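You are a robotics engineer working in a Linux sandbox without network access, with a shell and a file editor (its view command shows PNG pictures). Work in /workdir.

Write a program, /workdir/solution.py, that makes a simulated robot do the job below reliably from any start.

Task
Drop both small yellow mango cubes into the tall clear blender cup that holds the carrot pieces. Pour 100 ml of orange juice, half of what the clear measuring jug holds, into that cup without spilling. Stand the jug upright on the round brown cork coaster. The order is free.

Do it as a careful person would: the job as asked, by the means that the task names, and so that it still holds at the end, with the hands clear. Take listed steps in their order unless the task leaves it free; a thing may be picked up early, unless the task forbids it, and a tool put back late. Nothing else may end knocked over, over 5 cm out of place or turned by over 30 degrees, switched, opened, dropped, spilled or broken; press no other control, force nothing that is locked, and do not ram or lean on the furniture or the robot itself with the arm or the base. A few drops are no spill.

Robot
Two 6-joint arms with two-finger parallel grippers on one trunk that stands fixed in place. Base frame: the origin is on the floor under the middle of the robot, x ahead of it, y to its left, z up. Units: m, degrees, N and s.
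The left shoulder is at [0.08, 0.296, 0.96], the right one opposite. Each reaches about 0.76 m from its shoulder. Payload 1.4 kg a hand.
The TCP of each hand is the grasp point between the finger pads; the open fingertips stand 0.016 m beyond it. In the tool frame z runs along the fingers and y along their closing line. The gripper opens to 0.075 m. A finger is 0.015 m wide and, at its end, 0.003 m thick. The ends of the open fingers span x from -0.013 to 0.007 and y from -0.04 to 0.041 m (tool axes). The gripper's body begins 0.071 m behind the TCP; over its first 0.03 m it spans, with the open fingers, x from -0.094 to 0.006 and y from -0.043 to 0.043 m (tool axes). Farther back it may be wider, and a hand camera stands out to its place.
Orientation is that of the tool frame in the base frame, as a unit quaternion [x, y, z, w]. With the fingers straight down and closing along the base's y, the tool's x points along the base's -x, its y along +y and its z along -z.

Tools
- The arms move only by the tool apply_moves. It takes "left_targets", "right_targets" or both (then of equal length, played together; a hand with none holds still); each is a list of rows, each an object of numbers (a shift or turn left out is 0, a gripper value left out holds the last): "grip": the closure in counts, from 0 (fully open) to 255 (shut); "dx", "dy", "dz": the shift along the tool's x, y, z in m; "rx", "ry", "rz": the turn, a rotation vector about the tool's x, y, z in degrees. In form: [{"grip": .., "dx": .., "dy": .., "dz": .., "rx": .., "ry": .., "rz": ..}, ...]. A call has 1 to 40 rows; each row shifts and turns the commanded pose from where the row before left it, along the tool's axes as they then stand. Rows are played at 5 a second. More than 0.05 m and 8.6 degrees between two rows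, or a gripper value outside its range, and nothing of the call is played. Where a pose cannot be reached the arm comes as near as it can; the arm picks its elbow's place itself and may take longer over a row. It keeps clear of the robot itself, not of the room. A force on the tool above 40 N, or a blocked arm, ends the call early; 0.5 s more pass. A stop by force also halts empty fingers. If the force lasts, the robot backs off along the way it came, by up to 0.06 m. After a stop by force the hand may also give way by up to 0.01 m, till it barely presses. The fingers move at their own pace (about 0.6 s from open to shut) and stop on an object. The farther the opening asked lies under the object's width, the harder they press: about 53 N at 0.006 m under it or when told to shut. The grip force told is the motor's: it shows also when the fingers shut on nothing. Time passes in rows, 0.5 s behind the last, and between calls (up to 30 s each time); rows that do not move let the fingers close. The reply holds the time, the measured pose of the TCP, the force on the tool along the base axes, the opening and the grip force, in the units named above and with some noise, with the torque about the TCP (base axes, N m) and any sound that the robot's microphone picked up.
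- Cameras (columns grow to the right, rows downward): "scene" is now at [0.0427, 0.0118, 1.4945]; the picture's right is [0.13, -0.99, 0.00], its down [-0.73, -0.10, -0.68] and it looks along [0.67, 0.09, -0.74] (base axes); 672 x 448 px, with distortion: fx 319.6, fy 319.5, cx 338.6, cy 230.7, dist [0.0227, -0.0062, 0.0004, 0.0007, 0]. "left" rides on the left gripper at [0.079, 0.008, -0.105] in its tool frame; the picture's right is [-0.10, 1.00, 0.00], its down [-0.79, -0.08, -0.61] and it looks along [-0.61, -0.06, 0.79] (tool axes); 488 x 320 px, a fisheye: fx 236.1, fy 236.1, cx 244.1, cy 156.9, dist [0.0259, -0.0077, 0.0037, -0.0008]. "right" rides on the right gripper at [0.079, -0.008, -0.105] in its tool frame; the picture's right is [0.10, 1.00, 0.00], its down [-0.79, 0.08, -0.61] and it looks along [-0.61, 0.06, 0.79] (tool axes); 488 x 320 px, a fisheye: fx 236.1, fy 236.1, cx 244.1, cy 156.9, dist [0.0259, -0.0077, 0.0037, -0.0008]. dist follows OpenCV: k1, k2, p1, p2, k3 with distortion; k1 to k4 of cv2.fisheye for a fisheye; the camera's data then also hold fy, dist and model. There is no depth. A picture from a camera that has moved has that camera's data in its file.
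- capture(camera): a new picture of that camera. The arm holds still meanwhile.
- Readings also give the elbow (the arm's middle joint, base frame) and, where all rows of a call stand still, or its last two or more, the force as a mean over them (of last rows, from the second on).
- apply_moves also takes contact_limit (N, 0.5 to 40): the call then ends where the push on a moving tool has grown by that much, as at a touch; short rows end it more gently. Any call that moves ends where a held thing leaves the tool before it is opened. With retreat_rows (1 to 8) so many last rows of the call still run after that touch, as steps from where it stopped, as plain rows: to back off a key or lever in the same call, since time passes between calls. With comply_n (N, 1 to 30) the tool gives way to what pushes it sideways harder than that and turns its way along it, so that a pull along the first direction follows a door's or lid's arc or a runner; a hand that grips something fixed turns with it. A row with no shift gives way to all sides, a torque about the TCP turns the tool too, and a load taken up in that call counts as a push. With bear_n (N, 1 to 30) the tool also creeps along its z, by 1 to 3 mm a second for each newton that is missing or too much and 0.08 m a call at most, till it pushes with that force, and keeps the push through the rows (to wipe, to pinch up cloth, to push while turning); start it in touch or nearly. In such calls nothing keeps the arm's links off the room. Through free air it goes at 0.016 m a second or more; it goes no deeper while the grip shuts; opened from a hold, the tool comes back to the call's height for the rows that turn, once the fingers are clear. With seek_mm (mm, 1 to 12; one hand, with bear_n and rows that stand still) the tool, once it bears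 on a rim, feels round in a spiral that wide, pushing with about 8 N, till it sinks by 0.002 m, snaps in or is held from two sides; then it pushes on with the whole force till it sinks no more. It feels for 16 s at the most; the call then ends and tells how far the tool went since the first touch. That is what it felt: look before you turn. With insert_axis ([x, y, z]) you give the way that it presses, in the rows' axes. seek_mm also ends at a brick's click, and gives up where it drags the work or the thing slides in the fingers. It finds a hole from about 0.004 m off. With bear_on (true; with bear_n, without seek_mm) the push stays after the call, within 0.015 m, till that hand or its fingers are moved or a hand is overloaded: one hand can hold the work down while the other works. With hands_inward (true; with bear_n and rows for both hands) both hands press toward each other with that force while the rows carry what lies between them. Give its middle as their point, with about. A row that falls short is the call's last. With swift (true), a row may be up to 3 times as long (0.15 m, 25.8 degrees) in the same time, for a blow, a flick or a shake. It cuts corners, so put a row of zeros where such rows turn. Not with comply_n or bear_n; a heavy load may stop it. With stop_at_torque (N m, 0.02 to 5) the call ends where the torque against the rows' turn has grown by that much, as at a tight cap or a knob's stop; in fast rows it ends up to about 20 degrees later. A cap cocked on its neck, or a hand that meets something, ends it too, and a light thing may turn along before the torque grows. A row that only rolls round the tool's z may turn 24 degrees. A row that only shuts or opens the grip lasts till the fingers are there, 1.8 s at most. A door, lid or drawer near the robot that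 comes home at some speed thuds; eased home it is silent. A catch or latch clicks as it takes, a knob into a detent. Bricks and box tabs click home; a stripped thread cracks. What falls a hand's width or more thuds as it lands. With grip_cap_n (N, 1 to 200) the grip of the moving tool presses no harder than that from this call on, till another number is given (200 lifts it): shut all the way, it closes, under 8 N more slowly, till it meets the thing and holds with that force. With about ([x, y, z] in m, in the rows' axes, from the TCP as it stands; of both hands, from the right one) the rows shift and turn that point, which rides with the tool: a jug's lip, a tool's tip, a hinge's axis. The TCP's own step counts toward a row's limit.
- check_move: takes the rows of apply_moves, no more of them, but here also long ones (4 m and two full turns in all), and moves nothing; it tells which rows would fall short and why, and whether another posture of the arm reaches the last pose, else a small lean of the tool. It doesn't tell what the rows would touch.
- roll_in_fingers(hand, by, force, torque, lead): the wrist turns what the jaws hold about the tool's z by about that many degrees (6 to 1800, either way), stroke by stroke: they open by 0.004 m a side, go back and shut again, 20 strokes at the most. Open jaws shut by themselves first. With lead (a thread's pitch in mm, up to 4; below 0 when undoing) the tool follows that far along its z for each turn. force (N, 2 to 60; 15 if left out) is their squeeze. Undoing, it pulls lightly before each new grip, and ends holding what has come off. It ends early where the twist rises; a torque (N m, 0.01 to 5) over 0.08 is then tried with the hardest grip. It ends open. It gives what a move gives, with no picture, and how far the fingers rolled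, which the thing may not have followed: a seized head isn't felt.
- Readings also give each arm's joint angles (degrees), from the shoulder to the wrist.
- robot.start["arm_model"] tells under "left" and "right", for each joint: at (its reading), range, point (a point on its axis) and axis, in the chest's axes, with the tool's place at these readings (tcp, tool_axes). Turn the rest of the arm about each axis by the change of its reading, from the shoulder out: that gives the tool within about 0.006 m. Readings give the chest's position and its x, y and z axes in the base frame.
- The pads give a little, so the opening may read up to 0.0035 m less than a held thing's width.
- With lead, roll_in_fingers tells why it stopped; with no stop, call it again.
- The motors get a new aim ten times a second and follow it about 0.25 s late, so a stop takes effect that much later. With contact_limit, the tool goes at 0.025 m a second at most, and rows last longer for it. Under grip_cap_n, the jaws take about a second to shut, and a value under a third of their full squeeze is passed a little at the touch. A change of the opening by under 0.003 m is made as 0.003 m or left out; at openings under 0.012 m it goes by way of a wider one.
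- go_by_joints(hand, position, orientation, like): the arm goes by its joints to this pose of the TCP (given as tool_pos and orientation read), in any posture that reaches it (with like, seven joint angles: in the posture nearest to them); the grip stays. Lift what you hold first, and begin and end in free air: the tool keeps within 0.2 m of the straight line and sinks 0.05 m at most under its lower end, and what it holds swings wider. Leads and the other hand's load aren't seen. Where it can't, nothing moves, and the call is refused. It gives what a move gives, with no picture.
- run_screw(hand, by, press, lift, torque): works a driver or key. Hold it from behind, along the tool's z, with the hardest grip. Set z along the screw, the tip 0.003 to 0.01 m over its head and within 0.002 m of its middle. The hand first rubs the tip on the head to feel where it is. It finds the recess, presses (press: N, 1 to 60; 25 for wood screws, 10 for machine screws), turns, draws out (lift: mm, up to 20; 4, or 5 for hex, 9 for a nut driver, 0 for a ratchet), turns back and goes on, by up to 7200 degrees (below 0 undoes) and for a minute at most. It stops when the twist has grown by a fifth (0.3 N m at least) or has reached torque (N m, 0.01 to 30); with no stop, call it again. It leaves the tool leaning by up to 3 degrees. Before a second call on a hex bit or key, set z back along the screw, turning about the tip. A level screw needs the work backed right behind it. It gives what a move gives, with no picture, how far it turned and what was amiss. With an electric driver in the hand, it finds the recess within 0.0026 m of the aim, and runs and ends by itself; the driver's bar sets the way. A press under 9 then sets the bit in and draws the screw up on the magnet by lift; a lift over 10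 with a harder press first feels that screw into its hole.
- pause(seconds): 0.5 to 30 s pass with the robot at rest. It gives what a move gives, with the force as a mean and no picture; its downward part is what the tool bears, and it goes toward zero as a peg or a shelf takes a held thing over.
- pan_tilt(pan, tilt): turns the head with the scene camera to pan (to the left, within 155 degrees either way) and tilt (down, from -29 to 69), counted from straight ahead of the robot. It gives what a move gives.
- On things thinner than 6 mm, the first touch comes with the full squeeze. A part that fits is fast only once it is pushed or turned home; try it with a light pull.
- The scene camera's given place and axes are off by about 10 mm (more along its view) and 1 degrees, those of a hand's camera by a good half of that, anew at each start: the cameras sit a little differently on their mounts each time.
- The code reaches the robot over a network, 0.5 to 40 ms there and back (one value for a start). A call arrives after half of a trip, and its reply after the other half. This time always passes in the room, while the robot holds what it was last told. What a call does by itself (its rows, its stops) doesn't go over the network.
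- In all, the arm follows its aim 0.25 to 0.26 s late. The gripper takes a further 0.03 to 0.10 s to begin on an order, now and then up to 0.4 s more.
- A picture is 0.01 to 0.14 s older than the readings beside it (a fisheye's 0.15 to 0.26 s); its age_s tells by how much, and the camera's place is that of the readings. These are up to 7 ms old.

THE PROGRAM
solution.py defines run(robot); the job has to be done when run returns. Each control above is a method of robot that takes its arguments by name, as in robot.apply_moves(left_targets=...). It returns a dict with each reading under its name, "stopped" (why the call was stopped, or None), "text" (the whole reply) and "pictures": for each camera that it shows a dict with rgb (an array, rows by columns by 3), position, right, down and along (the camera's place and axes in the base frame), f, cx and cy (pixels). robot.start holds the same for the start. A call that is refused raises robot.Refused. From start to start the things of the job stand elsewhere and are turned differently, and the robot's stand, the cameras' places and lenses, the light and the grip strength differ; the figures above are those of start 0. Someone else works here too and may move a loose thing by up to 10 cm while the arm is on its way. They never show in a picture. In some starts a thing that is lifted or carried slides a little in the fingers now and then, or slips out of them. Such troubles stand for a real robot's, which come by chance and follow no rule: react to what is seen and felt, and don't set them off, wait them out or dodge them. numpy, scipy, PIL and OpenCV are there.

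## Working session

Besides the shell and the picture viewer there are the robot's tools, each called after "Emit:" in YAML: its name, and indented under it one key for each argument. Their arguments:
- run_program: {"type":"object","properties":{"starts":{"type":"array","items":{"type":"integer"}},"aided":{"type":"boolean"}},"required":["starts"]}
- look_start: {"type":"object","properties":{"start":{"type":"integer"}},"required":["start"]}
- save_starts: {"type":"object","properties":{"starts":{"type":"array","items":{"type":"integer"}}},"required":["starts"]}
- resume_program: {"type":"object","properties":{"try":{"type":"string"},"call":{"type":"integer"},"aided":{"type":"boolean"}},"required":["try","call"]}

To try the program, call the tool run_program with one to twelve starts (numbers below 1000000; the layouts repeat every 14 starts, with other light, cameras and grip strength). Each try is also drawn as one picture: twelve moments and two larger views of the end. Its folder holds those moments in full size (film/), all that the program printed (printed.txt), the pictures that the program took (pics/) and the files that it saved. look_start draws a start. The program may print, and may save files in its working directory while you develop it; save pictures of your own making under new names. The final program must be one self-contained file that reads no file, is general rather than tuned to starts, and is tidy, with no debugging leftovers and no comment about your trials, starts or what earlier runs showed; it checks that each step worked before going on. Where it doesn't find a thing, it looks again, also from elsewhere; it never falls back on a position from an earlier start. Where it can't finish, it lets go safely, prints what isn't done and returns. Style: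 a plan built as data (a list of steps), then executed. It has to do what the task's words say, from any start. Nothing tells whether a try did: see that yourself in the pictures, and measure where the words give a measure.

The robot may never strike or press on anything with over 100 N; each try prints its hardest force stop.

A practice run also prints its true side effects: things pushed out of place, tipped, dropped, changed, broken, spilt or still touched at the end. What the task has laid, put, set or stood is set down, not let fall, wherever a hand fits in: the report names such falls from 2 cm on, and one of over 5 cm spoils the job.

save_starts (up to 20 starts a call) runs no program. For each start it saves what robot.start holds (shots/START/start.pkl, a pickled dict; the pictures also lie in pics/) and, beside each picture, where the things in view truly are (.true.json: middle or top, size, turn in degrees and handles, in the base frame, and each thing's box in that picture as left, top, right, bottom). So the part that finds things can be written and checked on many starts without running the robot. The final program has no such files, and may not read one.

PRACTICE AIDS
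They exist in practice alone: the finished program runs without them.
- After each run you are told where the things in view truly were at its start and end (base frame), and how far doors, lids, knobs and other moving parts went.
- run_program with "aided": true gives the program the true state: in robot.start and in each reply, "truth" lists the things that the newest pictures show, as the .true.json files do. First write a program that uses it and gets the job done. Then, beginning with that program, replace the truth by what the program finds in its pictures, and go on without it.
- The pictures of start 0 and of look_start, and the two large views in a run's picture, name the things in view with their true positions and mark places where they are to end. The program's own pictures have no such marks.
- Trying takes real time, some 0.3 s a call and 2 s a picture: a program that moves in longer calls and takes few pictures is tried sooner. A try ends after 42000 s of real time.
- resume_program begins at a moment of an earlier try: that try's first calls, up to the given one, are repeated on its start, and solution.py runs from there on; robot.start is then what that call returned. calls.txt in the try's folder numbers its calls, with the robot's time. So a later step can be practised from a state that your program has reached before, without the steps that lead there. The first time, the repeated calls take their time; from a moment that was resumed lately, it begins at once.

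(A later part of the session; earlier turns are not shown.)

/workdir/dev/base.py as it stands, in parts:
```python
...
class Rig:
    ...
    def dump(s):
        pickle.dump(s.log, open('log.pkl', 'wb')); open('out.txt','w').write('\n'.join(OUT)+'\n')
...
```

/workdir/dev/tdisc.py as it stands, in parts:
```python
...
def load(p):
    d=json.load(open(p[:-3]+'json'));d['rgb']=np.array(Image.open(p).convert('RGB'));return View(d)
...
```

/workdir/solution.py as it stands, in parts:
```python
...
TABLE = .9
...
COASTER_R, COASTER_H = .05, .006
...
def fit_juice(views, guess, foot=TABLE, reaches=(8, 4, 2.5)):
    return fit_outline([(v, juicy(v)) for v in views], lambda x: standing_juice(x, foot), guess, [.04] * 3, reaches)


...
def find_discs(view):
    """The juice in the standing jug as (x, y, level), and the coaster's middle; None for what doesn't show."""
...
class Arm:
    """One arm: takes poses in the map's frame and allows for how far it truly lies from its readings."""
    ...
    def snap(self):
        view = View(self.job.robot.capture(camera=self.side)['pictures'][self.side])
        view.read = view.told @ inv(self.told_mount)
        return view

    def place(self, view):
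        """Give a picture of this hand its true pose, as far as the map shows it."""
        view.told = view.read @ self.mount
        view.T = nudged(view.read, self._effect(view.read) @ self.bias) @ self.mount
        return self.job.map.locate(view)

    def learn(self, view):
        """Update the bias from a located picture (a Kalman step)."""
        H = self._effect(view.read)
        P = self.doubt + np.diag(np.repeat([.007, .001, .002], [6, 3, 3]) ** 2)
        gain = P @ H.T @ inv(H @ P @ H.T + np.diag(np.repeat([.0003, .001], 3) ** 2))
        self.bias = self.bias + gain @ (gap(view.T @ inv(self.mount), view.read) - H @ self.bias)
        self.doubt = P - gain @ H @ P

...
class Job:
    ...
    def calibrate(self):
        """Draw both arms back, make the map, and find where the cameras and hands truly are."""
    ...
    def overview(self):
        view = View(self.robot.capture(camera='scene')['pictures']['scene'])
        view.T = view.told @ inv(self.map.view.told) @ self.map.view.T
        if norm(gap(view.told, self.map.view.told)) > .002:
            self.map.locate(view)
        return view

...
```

```bash
cd /workdir/dev && md5sum ../solution.py && cat > t62.py <<'EOF'
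from lab import *
from PIL import Image
def raw(p):
    d=json.load(open(p[:-3]+'json'));d['rgb']=np.array(Image.open(p).convert('RGB'));return d
files=[p for p in sorted(glob.glob('/workdir/runs/049_start62/pics/*.png')) if '/000_' not in p]
class Fake:
    start=start(62)
    def capture(self,camera):
        p=files.pop(0);assert camera in p.split('/')[-1],(camera,p);return {'pictures':{camera:raw(p)}}
    def pan_tilt(self,**k):pass
Arm.follow=lambda *a,**k:None
job=Job(Fake());job.calibrate();V={}
while files and int(files[0].split('/')[-1][:3])<=245:
    name=files[0].split('/')[-1][:-4];n=int(name[:3])
    if 'scene' in name:
        if 20<n<215: files.pop(0);continue
        v,ok=job.overview(),True
    else:
        arm=job.arms['right' in name];v=arm.snap();ok=arm.place(v)
        if ok: arm.learn(v)
    if n>215 or n<20 and 'scene' in name:
        V[n]=v;j,c=find_discs(v)
        x,seen=fit_juice([v],np.array([.415,.08,.018]),TABLE+COASTER_H)
        print(name,'located',bool(ok),'juice',None if j is None else j*1000,'coaster',None if c is None else c*1000,'| from near guess',x*1000,'%.2f'%seen)
pickle.dump({n:v.__dict__ for n,v in V.items()},open('v62.pkl','wb'))
EOF
python t62.py; sed -n '/^def find_edges/,/^class Map/p;/^def fit_outline/,$p' parts/20_view.py | head -52
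```

```text
d20c14d0fab9627f4d168b4e73566c28  ../solution.py
014_scene located True juice [534.8 287.5  31.9] coaster [415.   86.6] | from near guess [407.7  85.1  13.2] 1.00
218_left located True juice [411.   84.6  30.2] coaster None | from near guess [405.9  86.9  28.2] 0.68
220_left located True juice [413.2  90.5  32.3] coaster None | from near guess [410.3  94.4  29.7] 0.75
222_left located True juice [411.8  89.1  32.6] coaster None | from near guess [407.7  91.7  29.9] 0.76
224_left located True juice [421.9  79.   22.3] coaster None | from near guess [420.8  79.3  17.8] 0.59
227_scene located True juice None coaster None | from near guess [408.9  81.9  30.4] 0.54
228_scene located True juice None coaster None | from near guess [409.   81.9  30.4] 0.54
229_left located True juice [412.5  91.8  29.8] coaster None | from near guess [406.5 100.5  28.1] 0.86
230_scene located True juice None coaster None | from near guess [409.   81.8  30.2] 0.53
231_scene located True juice None coaster None | from near guess [409.   81.9  30.3] 0.53
232_left located True juice [412.5  91.9  29.9] coaster None | from near guess [406.4 100.5  28.1] 0.86
233_scene located True juice None coaster None | from near guess [409.1  81.7  30.3] 0.53
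235_left located True juice [410.9  84.5  30.8] coaster None | from near guess [405.8  86.6  29. ] 0.70
237_left located True juice [413.1  90.5  32.3] coaster None | from near guess [410.3  94.4  29.8] 0.76
239_left located True juice [411.9  89.2  32.2] coaster None | from near guess [407.7  91.8  29.7] 0.76
241_left located True juice [422.1  78.9  22.3] coaster None | from near guess [420.5  79.4  18.1] 0.56
243_scene located True juice None coaster None | from near guess [409.1  81.9  30.4] 0.54
244_scene located True juice None coaster None | from near guess [409.   82.   30.3] 0.54
245_left located True juice [412.3  92.1  29.9] coaster None | from near guess [406.3 100.8  28.2] 0.82
def find_edges(view, image, uv, reach, least, n=80):
    """Where an image falls off near the outline of these pixels: the points and their outward normals."""
    hull = cv2.convexHull(uv.astype(np.float32))[:, 0].astype(float)
    side = np.roll(hull, -1, 0) - hull
    run = np.r_[0, np.cumsum(norm(side, axis=1))]
    along = (np.arange(n) + .5) * run[-1] / n
    i = np.searchsorted(run, along) - 1
    tangent = side[i] / norm(side[i], axis=1)[:, None]
    point, normal = hull[i] + tangent * (along - run[i])[:, None], tangent[:, ::-1] * [1, -1]
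    out = np.arange(-reach - 1, reach + 1.01, .5)
    profile = np.mean([sample(image, (point + k * tangent)[:, None] + normal[:, None] * out[:, None])
                       for k in (-1, 0, 1)], 0)
    fall = -2 * ndimage.gaussian_filter1d(profile, 2, axis=1, order=1, mode='nearest')
    k = fall[:, 2:-2].argmax(1) + 2
    before, top, after = (fall[np.arange(n), k + j] for j in (-1, 0, 1))
    edge = point + normal * (out[k] + .5 * peak_offset(before, top, after))[:, None]
    ok = (top > least) & (top >= before) & (top >= after)
    ok &= (edge > 3).all(1) & (edge < np.array(image.shape[::-1]) - 4).all(1)
    ok &= sample(view.hidden, edge) == 0
    return edge[ok], normal[ok]


def fit_outline(sights, shape, guess, spread, reaches=(8, 4, 2.5), least=.03):
def fit_outline(sights, shape, guess, spread, reaches=(8, 4, 2.5), least=.03):
    """Fit a convex shape to its outline in (view, image) pairs: its parameters, and the share of outline seen."""
    """Fit a convex shape to its outline in (view, image) pairs: its parameters, and the share of outline seen."""
    guess, spread = np.array(guess, float), np.array(spread, float)
    guess, spread = np.array(guess, float), np.array(spread, float)


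    def pixels_off(y):
    def pixels_off(y):
        X = shape(y)
        X = shape(y)
        return np.concatenate([(view.pixels(X) @ n.T).max(0) - (e * n).sum(1) for view, e, n in edges])
        return np.concatenate([(view.pixels(X) @ n.T).max(0) - (e * n).sum(1) for view, e, n in edges])


    def misfit(y):
    def misfit(y):
        off = 5 * pixels_off(y) / reach
        off = 5 * pixels_off(y) / reach
        return np.r_[np.sign(off) * np.sqrt(np.log1p(off ** 2)) * reach / 5, .7 * (y - guess) / spread]
        return np.r_[np.sign(off) * np.sqrt(np.log1p(off ** 2)) * reach / 5, .7 * (y - guess) / spread]


    x = guess
    x = guess
    for reach in reaches:
    for reach in reaches:
        edges = [(view, *find_edges(view, image, view.pixels(shape(x)), reach, least)) for view, image in sights]
        edges = [(view, *find_edges(view, image, view.pixels(shape(x)), reach, least)) for view, image in sights]
```

```bash
cd /workdir; md5sum solution.py; cat dev/parts/*.py | md5sum; wc -l dev/parts/*.py; grep -n "seen" dev/parts/*.py
```

```text
d20c14d0fab9627f4d168b4e73566c28  solution.py
d20c14d0fab9627f4d168b4e73566c28  -
  167 dev/parts/10_head.py
  214 dev/parts/20_view.py
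  267 dev/parts/30_find.py
  238 dev/parts/40_arm.py
  663 dev/parts/50_job.py
   41 dev/parts/60_plan.py
 1590 total
dev/parts/20_view.py:69:        """An image of this view as seen from above, for things at height z."""
dev/parts/20_view.py:73:        """The counter's speckles as seen from above, and where they show."""
dev/parts/20_view.py:76:        seen = ((sample(self.stone, uv) > .9) & sharp).astype(np.float32)
dev/parts/20_view.py:77:        g = sample(self.rgb.mean(2), uv) * seen
dev/parts/20_view.py:78:        g = (blur(g, 1.1) / (blur(seen, 1.1) + 1e-4) - blur(g, 4) / (blur(seen, 4) + 1e-4)) * seen
dev/parts/20_view.py:79:        return g / np.sqrt(blur(g * g, 8) + 4), seen
dev/parts/20_view.py:197:    """Fit a convex shape to its outline in (view, image) pairs: its parameters, and the share of outline seen."""
dev/parts/30_find.py:69:    x, seen = fit_outline([(v, v.warm) for v in views], lambda y: disc * [y[2], y[2], 1] + at(y, 0), at(guess, 1),
dev/parts/30_find.py:71:    return x[:2], seen
dev/parts/30_find.py:84:            x, seen = fit_juice([view], at(p, .025))
dev/parts/30_find.py:85:            if juice is None and seen > .55 and .006 < x[2] < .07:
dev/parts/30_find.py:88:            x, seen = fit_coaster([view], p)
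dev/parts/30_find.py:89:            if coaster is None and seen > .5 and np.median(sample(view.tint, inside)) < 0:
dev/parts/30_find.py:118:    """The jug's pose near a guess, from its rim and scale seen close up; and how well they show.
dev/parts/30_find.py:153:    """From the outline of the juice in a held jug: the ml, how far the jug is off its place, and the share seen."""
dev/parts/30_find.py:164:    x, seen = fit_outline([(view, orange)], shape, [juice_level(ml, jug[2, :3])] + [0] * 6,
dev/parts/30_find.py:166:    return juice_ml(x[0], moved(x)[2, :3]), x[1:4], seen
dev/parts/30_find.py:171:    x, seen = fit_outline(sights, lambda y: CUP_POINTS * [y[2], y[2], 1] + at(y, TABLE), at(guess, 1),
dev/parts/30_find.py:173:    return x[:2], seen
dev/parts/30_find.py:185:    return next((x for x, seen in fits if seen > .4), None)
dev/parts/50_job.py:52:        self.full = None        # ml seen in the jug before the pour
dev/parts/50_job.py:144:        raise Missing(f'{name} is not to be seen')
dev/parts/50_job.py:187:                place, seen = fit_coaster([view], known, (3, 2.5))
dev/parts/50_job.py:188:                if seen > .3 and norm(place - known) < .005:
dev/parts/50_job.py:200:        good = [view for view, (place, seen) in zip(views, fits) if seen > .25 and norm(place - self.cup) < .012]
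dev/parts/50_job.py:262:        """Take the cube that was seen from eye at about this place; each new try first looks from higher up."""
dev/parts/50_job.py:441:            juice, seen = fit_juice(views, self.juice, self.foot)
dev/parts/50_job.py:442:            if seen < .4 or fit_juice(views[-1:], juice, self.foot, [2.5])[1] < .25:
dev/parts/50_job.py:466:            juice, seen = fit_juice([view], self.juice, self.foot, (4, 2.5))
dev/parts/50_job.py:467:            if seen > .3 and norm(juice - self.juice) < .007:
dev/parts/50_job.py:555:        """Measure the juice with the other hand's camera; returns how far the jug is off its place, None if unseen."""
dev/parts/50_job.py:556:        ml, off, seen = measure_juice(self.other(arm).look(), arm.where() @ arm.jug, ml)
dev/parts/50_job.py:557:        if seen < .5 or norm(off) > .015:
dev/parts/60_plan.py:41:    print(f'Cubes dropped: {job.dropped}. Juice poured, as seen in the jug: {job.poured:.0f} ml.')
```

```bash
cd /workdir; cat dev/t62.py; cat dev/tdisc.py; ls dev/parts
```

```text
from lab import *
from PIL import Image
def raw(p):
    d=json.load(open(p[:-3]+'json'));d['rgb']=np.array(Image.open(p).convert('RGB'));return d
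files=[p for p in sorted(glob.glob('/workdir/runs/049_start62/pics/*.png')) if '/000_' not in p]
class Fake:
    start=start(62)
    def capture(self,camera):
        p=files.pop(0);assert camera in p.split('/')[-1],(camera,p);return {'pictures':{camera:raw(p)}}
    def pan_tilt(self,**k):pass
Arm.follow=lambda *a,**k:None
job=Job(Fake());job.calibrate();V={}
while files and int(files[0].split('/')[-1][:3])<=245:
    name=files[0].split('/')[-1][:-4];n=int(name[:3])
    if 'scene' in name:
        if 20<n<215: files.pop(0);continue
        v,ok=job.overview(),True
    else:
        arm=job.arms['right' in name];v=arm.snap();ok=arm.place(v)
        if ok: arm.learn(v)
    if n>215 or n<20 and 'scene' in name:
        V[n]=v;j,c=find_discs(v)
        x,seen=fit_juice([v],np.array([.415,.08,.018]),TABLE+COASTER_H)
        print(name,'located',bool(ok),'juice',None if j is None else j*1000,'coaster',None if c is None else c*1000,'| from near guess',x*1000,'%.2f'%seen)
pickle.dump({n:v.__dict__ for n,v in V.items()},open('v62.pkl','wb'))
from lab import *
from PIL import Image
def load(p):
    d=json.load(open(p[:-3]+'json'));d['rgb']=np.array(Image.open(p).convert('RGB'));return View(d)
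def feats(view):
    tan = view.plan(((juicy(view) > .25) & (np.abs(view.tint + .02) < .07)).astype(np.float32), TABLE + .012)
    grey = np.log(view.rgb.mean(2) + 20); red=np.log(view.rgb[...,0]+20)
    rough = np.abs(blur(grey, .6) - blur(grey, 1.8)); rr=np.abs(blur(red, .6) - blur(red, 1.8))
    out=[]
    for p in summits(disc_mean(tan, .054) - disc_mean(tan, .08, .064) - .25, 6, .07):
        inside, around = (view.pixels(np.r_[ring(r, .01), ring(r + .015, .01)] + p) for r in (.015, .085))
        roughness = np.median(sample(rough, inside)) / (np.median(sample(rough, around)) + 1e-4)
        wide=view.pixels(np.concatenate([ring(r,.01) for r in (.012,.02,.028,.036)])+p)
        r2=np.percentile(sample(rr, wide),35) / (np.percentile(sample(rr, around),35) + 1e-4)
        x,seen=fit_juice([view], at(p, .025));c,cs=fit_coaster([view],p)
        out.append(dict(p=p[:2],warm=np.percentile(sample(view.warm, inside), 60),rough=roughness,r2=r2,x=x,seen=seen,cs=cs))
    return out
if __name__=='__main__':
    for n in ('227_scene','229_left'):
        v=load(f'/workdir/runs/049_start62/pics/{n}.png')
        print(n,find_discs(v))
        for f in feats(v): print('  ',f['p']*1000,'warm %.2f rough %.2f r2 %.2f'%(f['warm'],f['rough'],f['r2']),f['x']*1000,'seen %.2f coaster seen %.2f'%(f['seen'],f['cs']))
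    rows={'jug_on':[],'first':[]}
    for run in sorted(glob.glob('/workdir/runs/0[234][0-9]_start*')):
        if run.split('/')[-1][:3] not in ('027','028','029','030','048','049'): continue
        sc=sorted(glob.glob(run+'/pics/*_scene.png'))
        if len(sc)<4: continue
        for key,p in (('jug_on',sc[-1]),('first',sc[2])):
            for f in feats(load(p)):
                if max(f['seen'],f['cs'])>.6 and f['p'][0]<.66: rows[key].append((run[-7:],f))
    pickle.dump(rows,open('discs.pkl','wb'))
    for key,sel in (('jug_on',lambda f:True),('first',lambda f:f['warm']-f['rough']>.37),('first',lambda f:f['warm']-f['rough']<=.37)):
        F=[f for _,f in rows[key] if sel(f)]
        print(key,len(F),*[f"{n} {100*np.percentile(v,[0,10,50,90,100])}" for n,v in (('warm',[f['warm'] for f in F]),('w-rough',[f['warm']-f['rough'] for f in F]),('w-r2',[f['warm']-f['r2'] for f in F]),('level',[10*f['x'][2] for f in F]))],sep='\n   ')
10_head.py
20_view.py
30_find.py
40_arm.py
50_job.py
60_plan.py
```

```bash
cd /workdir; cat dev/parts/10_head.py dev/parts/20_view.py
```

```text
"""Drop the mango cubes into the blender cup, pour in 100 ml of juice, stand the jug on the coaster.

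The head camera's picture of the speckled counter serves as a map. Each hand picture is matched to
it, which tells where that hand truly is. All places below are in the frame of that map.
"""
import heapq
import itertools
import re
from collections import namedtuple
from contextlib import suppress

import cv2
import numpy as np
from numpy.linalg import inv, norm
from scipy import ndimage
from scipy.optimize import brentq, least_squares
from scipy.spatial.transform import Rotation

UP = np.array([0., 0., 1.])
TABLE = .9
BOARD = TABLE + .021
COASTER_R, COASTER_H = .05, .006
CUP_R, CUP_H = .044, .19
JUG_H, JUG_FLOOR = .145, .0037
LIP = np.array([-.068, 0, JUG_H])       # the jug's frame: origin under its middle, x toward the handle
CUBE = .022
POUR_ML = 100


class Trouble(Exception):
    """A step did not work out."""


class Missing(Trouble):
    """A thing shows from no viewpoint."""


# ---------------------------------------------------------------- geometry

def rot(v):
    return cv2.Rodrigues(np.asarray(v, float))[0]


def spin(axis, degrees):
    return rot(np.asarray(axis, float) * np.radians(degrees))


def toward(degrees):
    a = np.radians(degrees)
    return np.stack([np.cos(a), np.sin(a), 0 * a], -1)


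def bearing(v):
    return np.degrees(np.arctan2(v[1], v[0]))


def wrap(degrees):
    return (degrees + 180) % 360 - 180


def at(p, z):
    return np.array([p[0], p[1], z])


def pose(R, p):
    T = np.eye(4)
    T[:3, :3], T[:3, 3] = R, p
    return T


def aim(heading, pitch):
    """Tool axes with the fingers toward a heading, pitched below level, closing horizontally."""
    return spin(UP, heading) @ spin([0, 1, 0], pitch + 90)


def put(T, X):
    return np.asarray(X) @ T[:3, :3].T + T[:3, 3]


def shifted(T, d):
    return pose(T[:3, :3], T[:3, 3] + d)


def nudged(T, v):
    return pose(rot(v[3:]) @ T[:3, :3], T[:3, 3] + v[:3])


def gap(A, B):
    """The nudge that takes pose B to pose A."""
    return np.r_[A[:3, 3] - B[:3, 3], Rotation.from_matrix(A[:3, :3] @ B[:3, :3].T).as_rotvec()]


def line(A, B, step=.015, turn=5.):
    """Evenly spaced poses after A, up to B."""
    d = gap(B, A)
    n = int(max(norm(d[:3]) / step, np.degrees(norm(d[3:])) / turn)) + 1
    part = np.arange(1, n + 1)[:, None] / n * d
    out = np.tile(A, (n, 1, 1))
    out[:, :3, :3] = Rotation.from_rotvec(part[:, 3:]).as_matrix() @ A[:3, :3]
    out[:, :3, 3] += part[:, :3]
    return out


def ring(r, z, n=48):
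    return r * toward(np.arange(n) * 360 / n) + z * UP


def jug_r(z):
    """The jug's inner radius at a height over its foot."""
    return .0474 + .074 * z


class Kinematics:
    """One arm in closed form. Angles: swing, shoulder, elbow, wrist pitch, wrist yaw, roll."""

    def __init__(self, start, side):
        model, chest = start['arm_model'][side], np.array(start['chest position'])
        point, axis, now = np.array(model['point']) + chest, np.array(model['axis']), np.radians(model['at'])
        centre = point[5] + axis[5] * (axis[5] @ (point[6] - point[5]))
        self.base = at(point[0], point[1, 2])
        self.out = norm(point[1] - self.base)
        self.links = norm([point[3] - point[1], point[4] - point[3], centre - point[4]], axis=1)
        self.crook = np.arccos((point[4, 2] - point[3, 2]) / self.links[1]) - now[1] - now[3]
        self.wrist = np.array(model['tool_axes']) @ (centre - model['tcp'] - chest)
        limits = np.radians(model['range'])
        limits[0] = np.sort(limits[0] * axis[0, 2])
        limits[5] -= np.pi / 2
        self.low, self.high = limits[[0, 1, 3, 4, 5, 6]].T

    def solve(self, T, offset=np.zeros(6)):
        """Joint angles for tool poses, and the degrees left to the nearest limit if they read less by an offset."""
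        R, (upper, fore, link) = T[..., :3, :3], self.links
        W = T[..., :3, 3] + R @ self.wrist - self.base
        swing = np.arctan2(W[..., 1], W[..., 0])
        c, s = np.cos(swing)[..., None], np.sin(swing)[..., None]
        ahead, left = c * R[..., 0, :] + s * R[..., 1, :], c * R[..., 1, :] - s * R[..., 0, :]
        lean = np.arctan2(-R[..., 2, 2], ahead[..., 2]) + np.pi / 2
        r = np.hypot(W[..., 0], W[..., 1]) - self.out - link * np.sin(lean)
        z = W[..., 2] - link * np.cos(lean)
        bend = np.arccos(np.clip((r * r + z * z - upper ** 2 - fore ** 2) / (2 * upper * fore), -1, 1))
        shoulder = np.arctan2(r, z) - np.arctan2(fore * np.sin(bend), upper + fore * np.cos(bend))
        elbow = bend - self.crook
        q = np.stack([swing, shoulder, elbow, lean - shoulder - elbow, np.arcsin(np.clip(left[..., 2], -1, 1)),
                      np.arctan2(left[..., 0], left[..., 1])], -1)
        room = np.degrees(np.minimum(q - offset - self.low, self.high - q + offset).min(-1))
        return q, np.minimum(room, np.degrees(bend - max(offset[2], 0)) - 12)

    def tool(self, q):
        Z, lean = rot(UP * q[0]), np.array([q[1], q[1] + q[2] + self.crook, q[1] + q[2] + q[3]])
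        W = self.base + Z @ [self.out + self.links @ np.sin(lean), 0, self.links @ np.cos(lean)]
        R = Z @ rot([0, lean[2], 0]) @ rot([-q[4], 0, 0]) @ rot(UP * q[5])
        return pose(R, W - R @ self.wrist)

    def forearm(self, q):
        """Points from the elbow to the wrist."""
        a, b = q[..., 1, None], q[..., 1, None] + q[..., 2, None] + self.crook
        run = np.linspace(0, self.links[1], 4)
        r = self.out + self.links[0] * np.sin(a) + run * np.sin(b)
        z = self.links[0] * np.cos(a) + run * np.cos(b)
        return self.base + np.stack([r * np.cos(q[..., 0, None]), r * np.sin(q[..., 0, None]), z], -1)

    def jacobian(self, T):
        q = self.solve(T)[0]
        here = self.tool(q)
        return np.array([gap(self.tool(q + d), here) for d in 1e-4 * np.eye(6)]).T / 1e-4


# ---------------------------------------------------------------- pictures and the map

CELL = .002
GRID = np.stack(np.broadcast_arrays(np.arange(.24, 1.1, CELL)[:, None], np.arange(-.8, .9, CELL), TABLE), -1)


def blur(image, sigma):
    return cv2.GaussianBlur(image, (0, 0), sigma)


def sample(image, uv):
    uv = np.asarray(uv, np.float32)
    out = cv2.remap(image, uv.reshape(-1, uv.shape[-2], 2), None, cv2.INTER_LINEAR)
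    return out.reshape(uv.shape[:-1] + image.shape[2:])


def hit(T, rays, z=TABLE):
    d = rays @ T[:3, :3].T
    return T[:3, 3] + d * ((z - T[2, 3]) / np.minimum(d[:, 2], -1e-3))[:, None]


class View:
    """A picture with its lens, the camera pose that was told, and the pose T that was found."""

    def __init__(self, picture):
        self.rgb = np.asarray(picture['rgb'], np.float32)
        self.fisheye = picture.get('model') == 'fisheye'
        self.f = np.array([picture['f'], picture.get('fy', picture['f'])])
        self.c = np.array([picture['cx'], picture['cy']])
        self.dist = np.array(picture.get('dist', np.zeros(5)), float)
        axes = np.array([picture['right'], picture['down'], picture['along']]).T
        self.told = pose(Rotation.from_matrix(axes).as_matrix(), picture['position'])
        self.T = self.told.copy()
        self.ties = None
        soft = blur(self.rgb, 1.5)
        grey = np.ptp(soft, axis=2) / (soft.max(2) + 20) < .27
        dark = ndimage.binary_opening((soft.max(2) < 72) & grey, np.ones((9, 9)))
        self.hidden = ndimage.maximum_filter(dark, 7).astype(np.float32)        # by the robot's hands
        self.stone = ndimage.minimum_filter(grey & ~dark, 5).astype(np.float32)
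        cast = self.rgb[self.stone > 0].sum(0) + 1
        self.rgb = self.rgb * (cast.mean() / cast)
        r, g, b = np.moveaxis(blur(self.rgb, .6), 2, 0)
        light = (r + g + b) / 3 + 20
        self.warm = (r - b) / light                 # high on juice, cork, wood and fruit
        self.tint = ((r + b) / 2 - g) / light       # purple and red are above 0, green and yellow below

    def pixels(self, X, T=None):
        T, d = self.T if T is None else T, self.dist
        x, y, z = np.moveaxis((np.asarray(X) - T[:3, 3]) @ T[:3, :3], -1, 0)
        if self.fisheye:
            r = np.hypot(x, y) + 1e-9
            a = np.minimum(np.arctan2(r, z), 1.5)
            k = a * np.polyval([*d[::-1], 1], a * a) / r
            return np.stack([x * k, y * k], -1) * self.f + self.c
        z = np.maximum(z, .5 * np.hypot(x, y) + 1e-9)
        x, y = x / z, y / z
        b = x * x + y * y
        k = np.polyval([d[4], d[1], d[0], 1], b) + 2 * (d[2] * y + d[3] * x)
        return np.stack([x * k + d[3] * b, y * k + d[2] * b], -1) * self.f + self.c

    def rays(self, uv):
        K = np.array([[self.f[0], 0, self.c[0]], [0, self.f[1], self.c[1]], [0, 0, 1]])
        flat = (cv2.fisheye if self.fisheye else cv2).undistortPoints(
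            np.asarray(uv, float).reshape(-1, 1, 2), K, self.dist).reshape(-1, 2)
        d = np.c_[flat, np.ones(len(flat))]
        return d / norm(d, axis=1)[:, None]

    def plan(self, image, z=TABLE):
        """An image of this view as seen from above, for things at height z."""
        return sample(image, self.pixels(GRID + (z - TABLE) * UP))

    def grain(self):
        """The counter's speckles as seen from above, and where they show."""
        uv, d = self.pixels(GRID), GRID - self.T[:3, 3]
        sharp = (d * d).sum(-1) < -.009 * d[..., 2] * self.f[0]
        seen = ((sample(self.stone, uv) > .9) & sharp).astype(np.float32)
        g = sample(self.rgb.mean(2), uv) * seen
        g = (blur(g, 1.1) / (blur(seen, 1.1) + 1e-4) - blur(g, 4) / (blur(seen, 4) + 1e-4)) * seen
        return g / np.sqrt(blur(g * g, 8) + 4), seen


def peak_offset(before, top, after):
    return .5 * (after - before) / np.maximum(2 * top - before - after, 1e-9)


def match_grain(ours, theirs, reach, least, half=12):
    """Pairs of counter points at which two plans show the same speckles."""
    size = 2 * half + 1
    cells = np.argwhere(cv2.blur(ours[1] * theirs[1], (size, size))[::6, ::6] > .8) * 6
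    A, B, pairs = np.pad(ours[0], half), np.pad(theirs[0], reach + half), []
    for i, j in cells[::len(cells) // 500 + 1]:
        patch, area = A[i:i + size, j:j + size], B[i:i + size + 2 * reach, j:j + size + 2 * reach]
        score = cv2.matchTemplate(area, patch, cv2.TM_CCORR)
        _, top, _, (x, y) = cv2.minMaxLoc(score)
        if top > least * norm(patch) * norm(area[y:y + size, x:x + size]) and 0 < min(x, y) and max(x, y) < 2 * reach:
            move = [y + peak_offset(*score[y - 1:y + 2, x]) - reach, x + peak_offset(*score[y, x - 1:x + 2]) - reach, 0]
            pairs.append([GRID[i, j], GRID[i, j] + CELL * np.array(move)])
    return np.array(pairs).reshape(-1, 2, 3)


class Map:
    """The counter as one picture shows it."""

    def __init__(self, view):
        self.view, self.grain = view, view.grain()

    def locate(self, view):
        """Correct a view's pose by its speckles; False, with the pose left as it was, if too few agree."""
        guess = view.T
        side = np.cross(UP, guess[:3, 2])
        for rise, nod in (0, 0), (0, .05), (0, -.05), (-.012, 0), (.012, 0), (0, .1), (0, -.1):
            view.T = nudged(guess, np.r_[rise * UP, nod * side / norm(side)])
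            if all(self._refine(view, guess, reach) for reach in (20, 8, 3, 2)):
                return True
        view.T, view.ties = guess, None
        return False

    def _refine(self, view, guess, reach):
        pairs = match_grain(view.grain(), self.grain, reach, .45 if reach > 3 else .55)
        if len(pairs) >= 12 and reach > 3:
            pairs = pairs[cv2.findHomography(pairs[:, 0, :2], pairs[:, 1, :2], cv2.RANSAC, .003)[1].ravel() > 0]
        if len(pairs) < 12:
            return False
        rays, spread = view.rays(view.pixels(pairs[:, 0])), np.repeat([.0075, .035], 3)

        def misfit(x):
            d = put(inv(nudged(guess, x)), pairs[:, 1])
            far = norm(d, axis=1)[:, None]
            return np.r_[((d - rays * far) / (.0004 + .001 * far)).ravel(), x / spread]

        fit = least_squares(misfit, gap(view.T, guess), loss='cauchy', f_scale=2, x_scale=spread)
        good = norm(fit.fun[:-6].reshape(-1, 3), axis=1) < 2.5
        view.T = nudged(guess, fit.x)
        view.ties = rays[good], self.view.rays(self.view.pixels(pairs[:, 1]))[good]
        return reach > 3 or good.sum() > max(40, .6 * len(good))

    def level(self, views):
        """Correct the map's own camera pose, so that all views agree on one flat counter."""
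        views = [v for v in views if v.ties]
        noise = [.001 + .0004 / norm(hit(self.view.T, v.ties[1]) - v.T[:3, 3], axis=1)[:, None] for v in views]

        def misfit(x):
            eye, out = nudged(self.view.told, x[:6]), [x[:6] / np.repeat([.008, .012], 3)]
            for v, y, sigma in zip(views, x[6:].reshape(-1, 6), noise):
                d = put(inv(nudged(v.told, y)), hit(eye, v.ties[1]))
                out += [((d / norm(d, axis=1)[:, None] - v.ties[0]) / sigma).ravel(), y / np.repeat([.008, .05], 3)]
            return np.concatenate(out)

        fit = least_squares(misfit, np.concatenate([gap(v.T, v.told) for v in [self.view] + views]))
        for v, y in zip([self.view] + views, fit.x.reshape(-1, 6)):
            v.T = nudged(v.told, y)
        self.grain = self.view.grain()


def find_mount(views, told, opening):
    """A hand camera's pose in the tool frame, from the outline of the open fingers."""
    points, outward = [], []
    for side in 1, -1:
        y = side * opening / 2
        points += [np.linspace([.0065, y + side * .0075, -.005], [.0065, y + side * .0225, -.047], 20),
                   np.linspace([-.001, y, .0095], [-.028, y, -.0185], 20)]
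        outward += [[0, side, 0]] * 20 + [[0, -side, 0]] * 20
    points, outward, shift = np.concatenate(points), np.array(outward), np.zeros(3)
    light = np.mean([np.log(np.clip(v.rgb.max(2), 30, 130)) for v in views], 0)
    for step, n in (.002, 9), (.001, 3), (.0003, 4):
        grid = np.mgrid[-n:n + 1, -n:n + 1, -n:n + 1].reshape(3, -1).T * [step, step, 2 * step]
        tries, image = shift + grid @ told[:3, :3].T, blur(light, max(.6, step * 1000))
        outside, inside = (sample(image, views[0].pixels(points + k * outward - tries[:, None], told))
                           for k in (max(step, .0006), -max(step, .0006)))
        shift = tries[(outside - inside).mean(1).argmax()]
    return shifted(told, shift)


def find_edges(view, image, uv, reach, least, n=80):
    """Where an image falls off near the outline of these pixels: the points and their outward normals."""
    hull = cv2.convexHull(uv.astype(np.float32))[:, 0].astype(float)
    side = np.roll(hull, -1, 0) - hull
    run = np.r_[0, np.cumsum(norm(side, axis=1))]
    along = (np.arange(n) + .5) * run[-1] / n
    i = np.searchsorted(run, along) - 1
    tangent = side[i] / norm(side[i], axis=1)[:, None]
    point, normal = hull[i] + tangent * (along - run[i])[:, None], tangent[:, ::-1] * [1, -1]
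    out = np.arange(-reach - 1, reach + 1.01, .5)
    profile = np.mean([sample(image, (point + k * tangent)[:, None] + normal[:, None] * out[:, None])
                       for k in (-1, 0, 1)], 0)
    fall = -2 * ndimage.gaussian_filter1d(profile, 2, axis=1, order=1, mode='nearest')
    k = fall[:, 2:-2].argmax(1) + 2
    before, top, after = (fall[np.arange(n), k + j] for j in (-1, 0, 1))
    edge = point + normal * (out[k] + .5 * peak_offset(before, top, after))[:, None]
    ok = (top > least) & (top >= before) & (top >= after)
    ok &= (edge > 3).all(1) & (edge < np.array(image.shape[::-1]) - 4).all(1)
    ok &= sample(view.hidden, edge) == 0
    return edge[ok], normal[ok]


def fit_outline(sights, shape, guess, spread, reaches=(8, 4, 2.5), least=.03):
    """Fit a convex shape to its outline in (view, image) pairs: its parameters, and the share of outline seen."""
    guess, spread = np.array(guess, float), np.array(spread, float)

    def pixels_off(y):
        X = shape(y)
        return np.concatenate([(view.pixels(X) @ n.T).max(0) - (e * n).sum(1) for view, e, n in edges])

    def misfit(y):
        off = 5 * pixels_off(y) / reach
        return np.r_[np.sign(off) * np.sqrt(np.log1p(off ** 2)) * reach / 5, .7 * (y - guess) / spread]

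    x = guess
    for reach in reaches:
        edges = [(view, *find_edges(view, image, view.pixels(shape(x)), reach, least)) for view, image in sights]
        x = least_squares(misfit, x, x_scale=spread).x
    return x, (np.abs(pixels_off(x)) < 1).sum() / 80 / len(sights)
```

```bash
cd /workdir; cat dev/parts/30_find.py dev/parts/60_plan.py
```

```text
# ---------------------------------------------------------------- finding things

CUP_SHAPE = [(.001, .026), (.025, .0327), (.06, .0388), (.165, .0408), (.1914, .04)]    # tinted part: height, radius
CUP_POINTS = np.concatenate([ring(r, z) for z, r in CUP_SHAPE])
SCALE = [(z, np.arange(-111, -100, 2.5)) for z in (.0525, .081, .1085)]        # the jug's red marks: height, azimuths
SCALE += [(z, np.r_[-111:-94:2.5, -91.5:end]) for z, end in ((.037, -77), (.067, -77), (.095, -77), (.1215, -68))]
MARKS = np.concatenate([(jug_r(z) + .002) * toward(azimuths) + z * UP for z, azimuths in SCALE])
RIM = (jug_r(JUG_H) + .001) * toward(np.arange(-156, 157, 3.)) + JUG_H * UP
HELD = np.array([.001, .0015, .006, .09, .03, .03, .06])        # spreads for find_rim
STANDING = np.array([.004, .002, .001, .003, .003, .003, .04])
BLOCK = np.array([[side * x, y, z] for side in (1, -1)      # a mango piece: two sides slope up to a ridge along y
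                  for x, y, z in ((9.8, 9.1, -8.7), (9.8, -9.1, -8.7), (3, 7, 6.3), (3, -7.3, 10))]) / 1000
ROUNDING = .0015                                            # how far its rounded edges stand out from those corners
IN_REACH = (GRID[..., 0] < .86) & (np.abs(GRID[..., 1]) < .7)


def summits(score, count, apart):
    """The highest separate peaks of a plan image, as counter points."""
    score, found = score * IN_REACH, []
    while len(found) < count and score.max() > 0:
        found.append(GRID.reshape(-1, 3)[score.argmax()])
        score = score * (norm(GRID - found[-1], axis=-1) > apart)
    return found


def disc_mean(image, outer, inner=0.):
    n = int(outer / CELL)
    r = np.hypot(*np.mgrid[-n:n + 1, -n:n + 1]) * CELL
    kernel = ((r <= outer) & (r >= inner)).astype(np.float32)
    return cv2.filter2D(image.astype(np.float32), -1, kernel / kernel.sum())


def juice_ml(level, up=UP):
    """What the jug holds under a level; the level is measured along up, given in the jug's frame."""
    z = JUG_FLOOR + (np.arange(2000) + .5) / 2000 * (JUG_H - JUG_FLOOR)
    c = np.clip((level - z * up[2]) / (norm(up[:2]) + 1e-4) / jug_r(z), -1, 1)
    return 1e6 * (JUG_H - JUG_FLOOR) * np.mean(jug_r(z) ** 2 * (np.arccos(-c) + c * np.sqrt(1 - c * c)))


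def juice_level(ml, up=UP):
    return brentq(lambda level: juice_ml(level, up) - ml, -.16, .16)


def juice_points(level, up=UP):
    """The wetted part of the wall, in the jug's frame."""
    foot, top = ring(jug_r(JUG_FLOOR), JUG_FLOOR, 120), ring(jug_r(JUG_H), JUG_H, 120)
    wet = (level - foot @ up) / ((top - foot) @ up)
    keep = wet >= min(0, np.sort(wet)[-9])
    foot, rise = foot[keep], ((top - foot) * np.clip(wet, 0, 1)[:, None])[keep]
    return np.concatenate([foot + k * rise for k in (0, .25, .5, .75, 1)])


def standing_juice(x, foot=TABLE):
    return np.r_[ring(jug_r(JUG_FLOOR), JUG_FLOOR), ring(jug_r(x[2]), x[2])] + at(x, foot)


def juicy(view):
    """Warmth, with the glare of a lamp on the juice counted in."""
    glare = ndimage.binary_opening(view.rgb.min(2) > 215, np.ones((4, 4)))
    return np.maximum(view.warm, .65 * blur(glare.astype(np.float32), .8))


def fit_juice(views, guess, foot=TABLE, reaches=(8, 4, 2.5)):
    return fit_outline([(v, juicy(v)) for v in views], lambda x: standing_juice(x, foot), guess, [.04] * 3, reaches)


def fit_coaster(views, guess, reaches=(8, 4, 2.5)):
    disc = np.r_[ring(COASTER_R, TABLE + .001), ring(COASTER_R, TABLE + COASTER_H)]
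    x, seen = fit_outline([(v, v.warm) for v in views], lambda y: disc * [y[2], y[2], 1] + at(y, 0), at(guess, 1),
                          [.04, .04, .007], reaches)
    return x[:2], seen


def find_discs(view):
    """The juice in the standing jug as (x, y, level), and the coaster's middle; None for what doesn't show."""
    tan = view.plan(((juicy(view) > .25) & (np.abs(view.tint + .02) < .07)).astype(np.float32), TABLE + .012)
    grey = np.log(view.rgb.mean(2) + 20)
    rough = np.abs(blur(grey, .6) - blur(grey, 1.8))
    juice = coaster = None
    for p in summits(disc_mean(tan, .054) - disc_mean(tan, .08, .064) - .25, 6, .07):
        inside, around = (view.pixels(np.r_[ring(r, .01), ring(r + .015, .01)] + p) for r in (.015, .085))
        roughness = np.median(sample(rough, inside)) / (np.median(sample(rough, around)) + 1e-4)
        if np.percentile(sample(view.warm, inside), 60) - roughness > .37:
            x, seen = fit_juice([view], at(p, .025))
            if juice is None and seen > .55 and .006 < x[2] < .07:
                juice = x
        else:
            x, seen = fit_coaster([view], p)
            if coaster is None and seen > .5 and np.median(sample(view.tint, inside)) < 0:
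                coaster = x
    return juice, coaster


def mark_contrast(view, points, up):
    """How well a red stroke, narrow along up, shows at these points: from -1 to 1."""
    tint = blur(view.tint, .5)
    on, over, under = (sample(tint, view.pixels(points + k * up)) for k in (0, .0055, -.0055))
    calm = np.exp(-((over - under) / .05) ** 2) * (1 - sample(view.hidden, view.pixels(points)))
    return np.tanh((on - (over + under) / 2) / .04) * calm


def find_handle(views, place, foot=TABLE):
    """The way the jug's handle points, read off its scale, and by how much that beats any other way."""
    yaws, sizes = np.arange(0, 360, 1.), np.arange(.96, 1.06, .015)
    points = np.array([MARKS @ spin(UP, yaw).T for yaw in yaws])
    outward = points * [1, 1, 0] / norm(points[..., :2], axis=-1, keepdims=True)
    points, score = sizes[:, None, None, None] * points + at(place, foot), 0
    for view in views:
        ray = points - view.T[:3, 3]
        facing = np.abs((ray * outward).sum(-1)) / norm(ray[..., :2], axis=-1)
        score = score + (mark_contrast(view, points, UP) * np.minimum(1.5 * facing, 1)).mean(-1)
    score = ndimage.gaussian_filter1d(score, 1.5, mode='wrap').max(0)
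    best = yaws[score.argmax()]
    return wrap(best), score.max() - score[np.abs(wrap(yaws - best)) > 45].max()


def find_rim(view, guess, grip, spread):
    """The jug's pose near a guess, from its rim and scale seen close up; and how well they show.

    The spread tells how far it may have shifted (out, along, up) and turned at the grip, and turned on its own axis.
    """
    light, up = np.log(view.rgb[..., 0] + 10), guess[:3, 2]
    out = grip - guess[:3, 3] - up * (up @ (grip - guess[:3, 3]))
    axes = np.array([out / norm(out), np.cross(up, out) / norm(out), up])
    dice = np.random.default_rng(0)

    def poses(x):
        x = x * spread
        lean = Rotation.from_rotvec(x[:, 3:6] @ axes).as_matrix()
        R = lean @ guess[:3, :3] @ Rotation.from_rotvec(x[:, 6:] * UP).as_matrix()
        return R, grip + x[:, :3] @ axes + lean @ (guess[:3, 3] - grip)

    def rate(x, soft):
        R, origin = poses(x)
        rim, marks = (points @ R.transpose(0, 2, 1) + origin[:, None] for points in (RIM, MARKS))
        over, under = (view.pixels(rim + k * R[:, None, :, 2]) for k in (.0007 * soft, -.0007 * soft))
        step = sum(np.tanh((sample(image, over) - sample(image, under)) / size)
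                   for image, size in ((blur(light, .7 * soft), .06), (blur(view.tint, .7 * soft), .008)))
        step = step * (1 - sample(view.hidden, over)) * (1 - sample(view.hidden, under))
        loose = np.maximum(((grip - origin) * R[:, :, 2]).sum(1) - JUG_H - .002, 0)    # the grip is on the wall
        return step.mean(1) + mark_contrast(view, marks, R[:, None, :, 2]).mean(1) - 100 * loose

    crowd = np.r_[dice.normal(size=(1500, 7)), .25 * dice.normal(size=(300, 7))]
    for soft in np.maximum(np.geomspace(5, .7, 32), 1.2):
        best = crowd[np.argsort(.006 * (crowd ** 2).sum(1) - rate(crowd, soft))[:30]]
        a, b, c = best[dice.integers(30, size=(3, 220))]
        crowd = np.r_[best, a + .5 * (b - c) + .01 * dice.normal(size=a.shape)]
    (R,), (origin,) = poses(best[:1])
    return pose(R, origin), rate(best[:1], 1.2)[0]


def measure_juice(view, jug, ml):
    """From the outline of the juice in a held jug: the ml, how far the jug is off its place, and the share seen."""
    middle = put(jug, .05 * UP)

    def moved(x):
        R = rot(x[4:])
        return pose(R @ jug[:3, :3], middle + x[1:4] + R @ (jug[:3, 3] - middle))

    def shape(x):
        return put(moved(x), juice_points(x[0], moved(x)[2, :3]))

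    orange = blur(view.rgb[..., 0] - view.rgb[..., 2], .6) / 150
    x, seen = fit_outline([(view, orange)], shape, [juice_level(ml, jug[2, :3])] + [0] * 6,
                          np.repeat([.02, .004, .008], [1, 3, 3]), (14, 7, 3, 2.5))
    return juice_ml(x[0], moved(x)[2, :3]), x[1:4], seen


def fit_cup(views, guess, reaches=(8, 4, 2.5)):
    sights = [(v, np.clip(blur(v.tint, .7), 0, .06)) for v in views]
    x, seen = fit_outline(sights, lambda y: CUP_POINTS * [y[2], y[2], 1] + at(y, TABLE), at(guess, 1),
                          [.04] * 3, reaches, .004)
    return x[:2], seen


def find_cup(view):
    """The middle of the purple-tinted cup with carrot in its foot, or None."""
    purple = ((view.tint > .018) & (view.hidden == 0)).astype(np.float32)
    glass = purple * (view.warm < .2)
    carrot = ((view.tint > .05) & (view.warm > .4)).astype(np.float32)
    score = disc_mean(view.plan(carrot, TABLE + .04), .024) * disc_mean(view.plan(purple, TABLE + .01), .024)
    score *= disc_mean(view.plan(glass, TABLE + .15), .04)
    score *= 1 - disc_mean(view.plan(purple, TABLE + .01), .06, .04)
    fits = [fit_cup([view], p) for p in summits(score - .05, 3, .08)]
    return next((x for x, seen in fits if seen > .4), None)


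def mango_coloured(view):
    return ndimage.binary_opening((view.tint < -.07) & (view.warm > .5), np.ones((2, 2)))


def yellow_blobs(view):
    """Patches of mango colour: the direction to each one's middle, and the angle that it spans."""
    r, g, b = np.moveaxis(view.rgb, 2, 0)
    yellow, blobs = mango_coloured(view), []
    for outline in cv2.findContours(yellow.astype(np.uint8), cv2.RETR_EXTERNAL, cv2.CHAIN_APPROX_SIMPLE)[0]:
        patch = cv2.fillConvexPoly(np.zeros(yellow.shape, np.uint8), cv2.convexHull(outline), 1) > 0
        own = patch & yellow
        if own.sum() >= max(12, .7 * patch.sum()) and np.median((g - b)[own] / np.maximum(r - b, 1)[own]) < .76:
            middle = np.argwhere(patch).mean(0)[::-1]
            ray, right, down = view.rays([middle, middle + [1, 0], middle + [0, 1]])
            blobs.append((view.T[:3, :3] @ ray, np.sqrt(patch.sum() * norm(np.cross(right - ray, down - ray)))))
    return blobs


def find_cubes(view):
    """The middles of cube-sized patches, taken to lie as high as the board; the likeliest first."""
    eye, found = view.T[:3, 3], []
    for ray, angle in yellow_blobs(view):
        far = (BOARD + CUBE / 2 - eye[2]) / min(ray[2], -1e-3)
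        if .6 < angle * far / CUBE < 1.6 and IN_REACH[cell(eye + far * ray)]:
            found.append((abs(angle * far - 1.1 * CUBE), eye + far * ray))
    return [p for _, p in sorted(found, key=lambda item: item[0])]


def sight_cube(view, guess, within):
    """The planes (normal, offset) through the camera that graze a cube-sized yellow patch near a guess, or None."""
    _, g, b = np.moveaxis(blur(view.rgb, .6), 2, 0)
    yellow = np.minimum((g - b) / (g + b + 20), .45) * (view.tint < .1)
    mask = ndimage.binary_opening((yellow > .29) & (view.tint < .05), np.ones((3, 3)))
    scale = view.f[0] / norm(guess - view.T[:3, 3])
    size, uv = CUBE * scale * CELL, np.moveaxis(np.indices(mask.shape)[::-1], 0, -1)
    score = disc_mean(mask, .55 * size) - disc_mean(mask, 1.1 * size, .75 * size)
    score *= norm(uv - view.pixels(guess), axis=-1) < within * scale
    if score.max() < .5:
        return None
    middle = uv.reshape(-1, 2)[score.argmax()]
    patches = ndimage.label(mask & (norm(uv - middle, axis=-1) < .8 * CUBE * scale))[0]
    edge = find_edges(view, yellow, uv[patches == np.bincount(patches[patches > 0]).argmax()], 3, .015)[0]
    if len(edge) < 40:
        return None
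    out = toward(np.arange(0, 360, 7.5))[:, :2]
    edge, along = edge[(edge @ out.T).argmax(0)], out[:, ::-1] * [-1, 1]
    normals = np.cross(view.rays(edge + along), view.rays(edge - along)) @ view.T[:3, :3].T
    normals /= norm(normals, axis=1)[:, None]
    return np.c_[normals, normals @ view.T[:3, 3]]


def fit_block(planes, eye, guess):
    """The pose of the piece that these planes graze and that lies on the ray from eye to guess, or None."""
    faces = np.eye(3), spin([0, 1, 0], 112), spin([0, 1, 0], -112), spin([1, 0, 0], 96), spin([1, 0, 0], -96)
    stands = np.array([spin(UP, yaw) @ R for R in faces for yaw in range(0, 360, 5)])
    corners, ray = BLOCK @ stands.transpose(0, 2, 1), (guess - eye) / norm(guess - eye)
    across, low = np.eye(3) - np.outer(ray, ray), corners[..., 2].min(1) - ROUNDING
    rows = np.r_[np.c_[planes[:, :3], np.ones(len(planes))], np.c_[across, np.zeros(3)], [[0, 0, 0, 1], [0, 0, 1, 0]]]
    offsets = np.c_[planes[:, 3] - (corners @ planes[:, :3].T).max(1),
                    np.tile([*across @ eye, ROUNDING], (len(low), 1))]
    weight, rest = np.r_[np.ones(len(planes)), 2.5, 2.5, 2.5, 3, .1], BOARD
    for _ in range(3):
        wanted = np.c_[offsets, rest - low]
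        fits = wanted * weight @ np.linalg.pinv(rows * weight[:, None]).T
        off = np.abs(wanted - fits @ rows.T)[:, :len(planes)]
        best = (np.minimum(off, .0015).mean(1) * np.where(stands[:, 2, 2] > .9, 1, 1.2)).argmin()
        foot = fits[best, 2] + low[best]
        rest = min((TABLE, BOARD), key=lambda z: abs(z - foot))
        weight[:len(planes)], weight[-1] = 1 / np.hypot(1, off[best] / .0015), 3 if abs(rest - foot) < .007 else .1
    middle = fits[best, :3]
    miss = off[best].mean() + .1 * norm(across @ (middle - eye))
    return pose(stands[best], middle) if miss < .0016 and TABLE < middle[2] < TABLE + .08 else None


def cell(X):
    """The plan's indices of points."""
    ij = np.round((X[..., :2] - GRID[0, 0, :2]) / CELL).astype(int)
    return tuple(np.moveaxis(np.clip(ij, 0, np.array(GRID.shape[:2]) - 1), -1, 0))


# ---------------------------------------------------------------- the plan

Step = namedtuple('Step', 'words act done tries')
PLAN = [
    Step('find where the cameras and hands truly are', Job.calibrate, Job.calibrated, 2),
    Step('drop both mango cubes into the blender cup', Job.drop_cube, Job.cubes_are_in, 10),
    Step(f'pour {POUR_ML} ml of juice into the blender cup', Job.pour, Job.juice_is_poured, 6),
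    Step('stand the jug on the coaster', Job.put_jug_away, Job.jug_is_on_coaster, 7),
    Step('draw the hands clear', Job.park, Job.parked, 2),
]


def run(robot):
    job = Job(robot)
    mishaps = Trouble, robot.Refused, ValueError, IndexError, cv2.error

    def works(step):
        """Try a step till it is done, its tries are used up, or two whole searches have found nothing."""
        vain_searches = 0
        for _ in range(step.tries):
            try:
                step.act(job)
            except mishaps as mishap:
                print(f'Trying to {step.words}: {mishap}.')
                vain_searches += isinstance(mishap, Missing)
                with suppress(*mishaps):
                    job.regroup()
            with suppress(*mishaps):
                if step.done(job):
                    return True
            if vain_searches > 1:
                break
        return False

    for step in PLAN:
        can_begin = job.calibrated() or step is PLAN[0]
        if not (can_begin and works(step)):
            print(f'Not done: {step.words}.')
            with suppress(*mishaps):
                job.let_go()
    print(f'Cubes dropped: {job.dropped}. Juice poured, as seen in the jug: {job.poured:.0f} ml.')
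```

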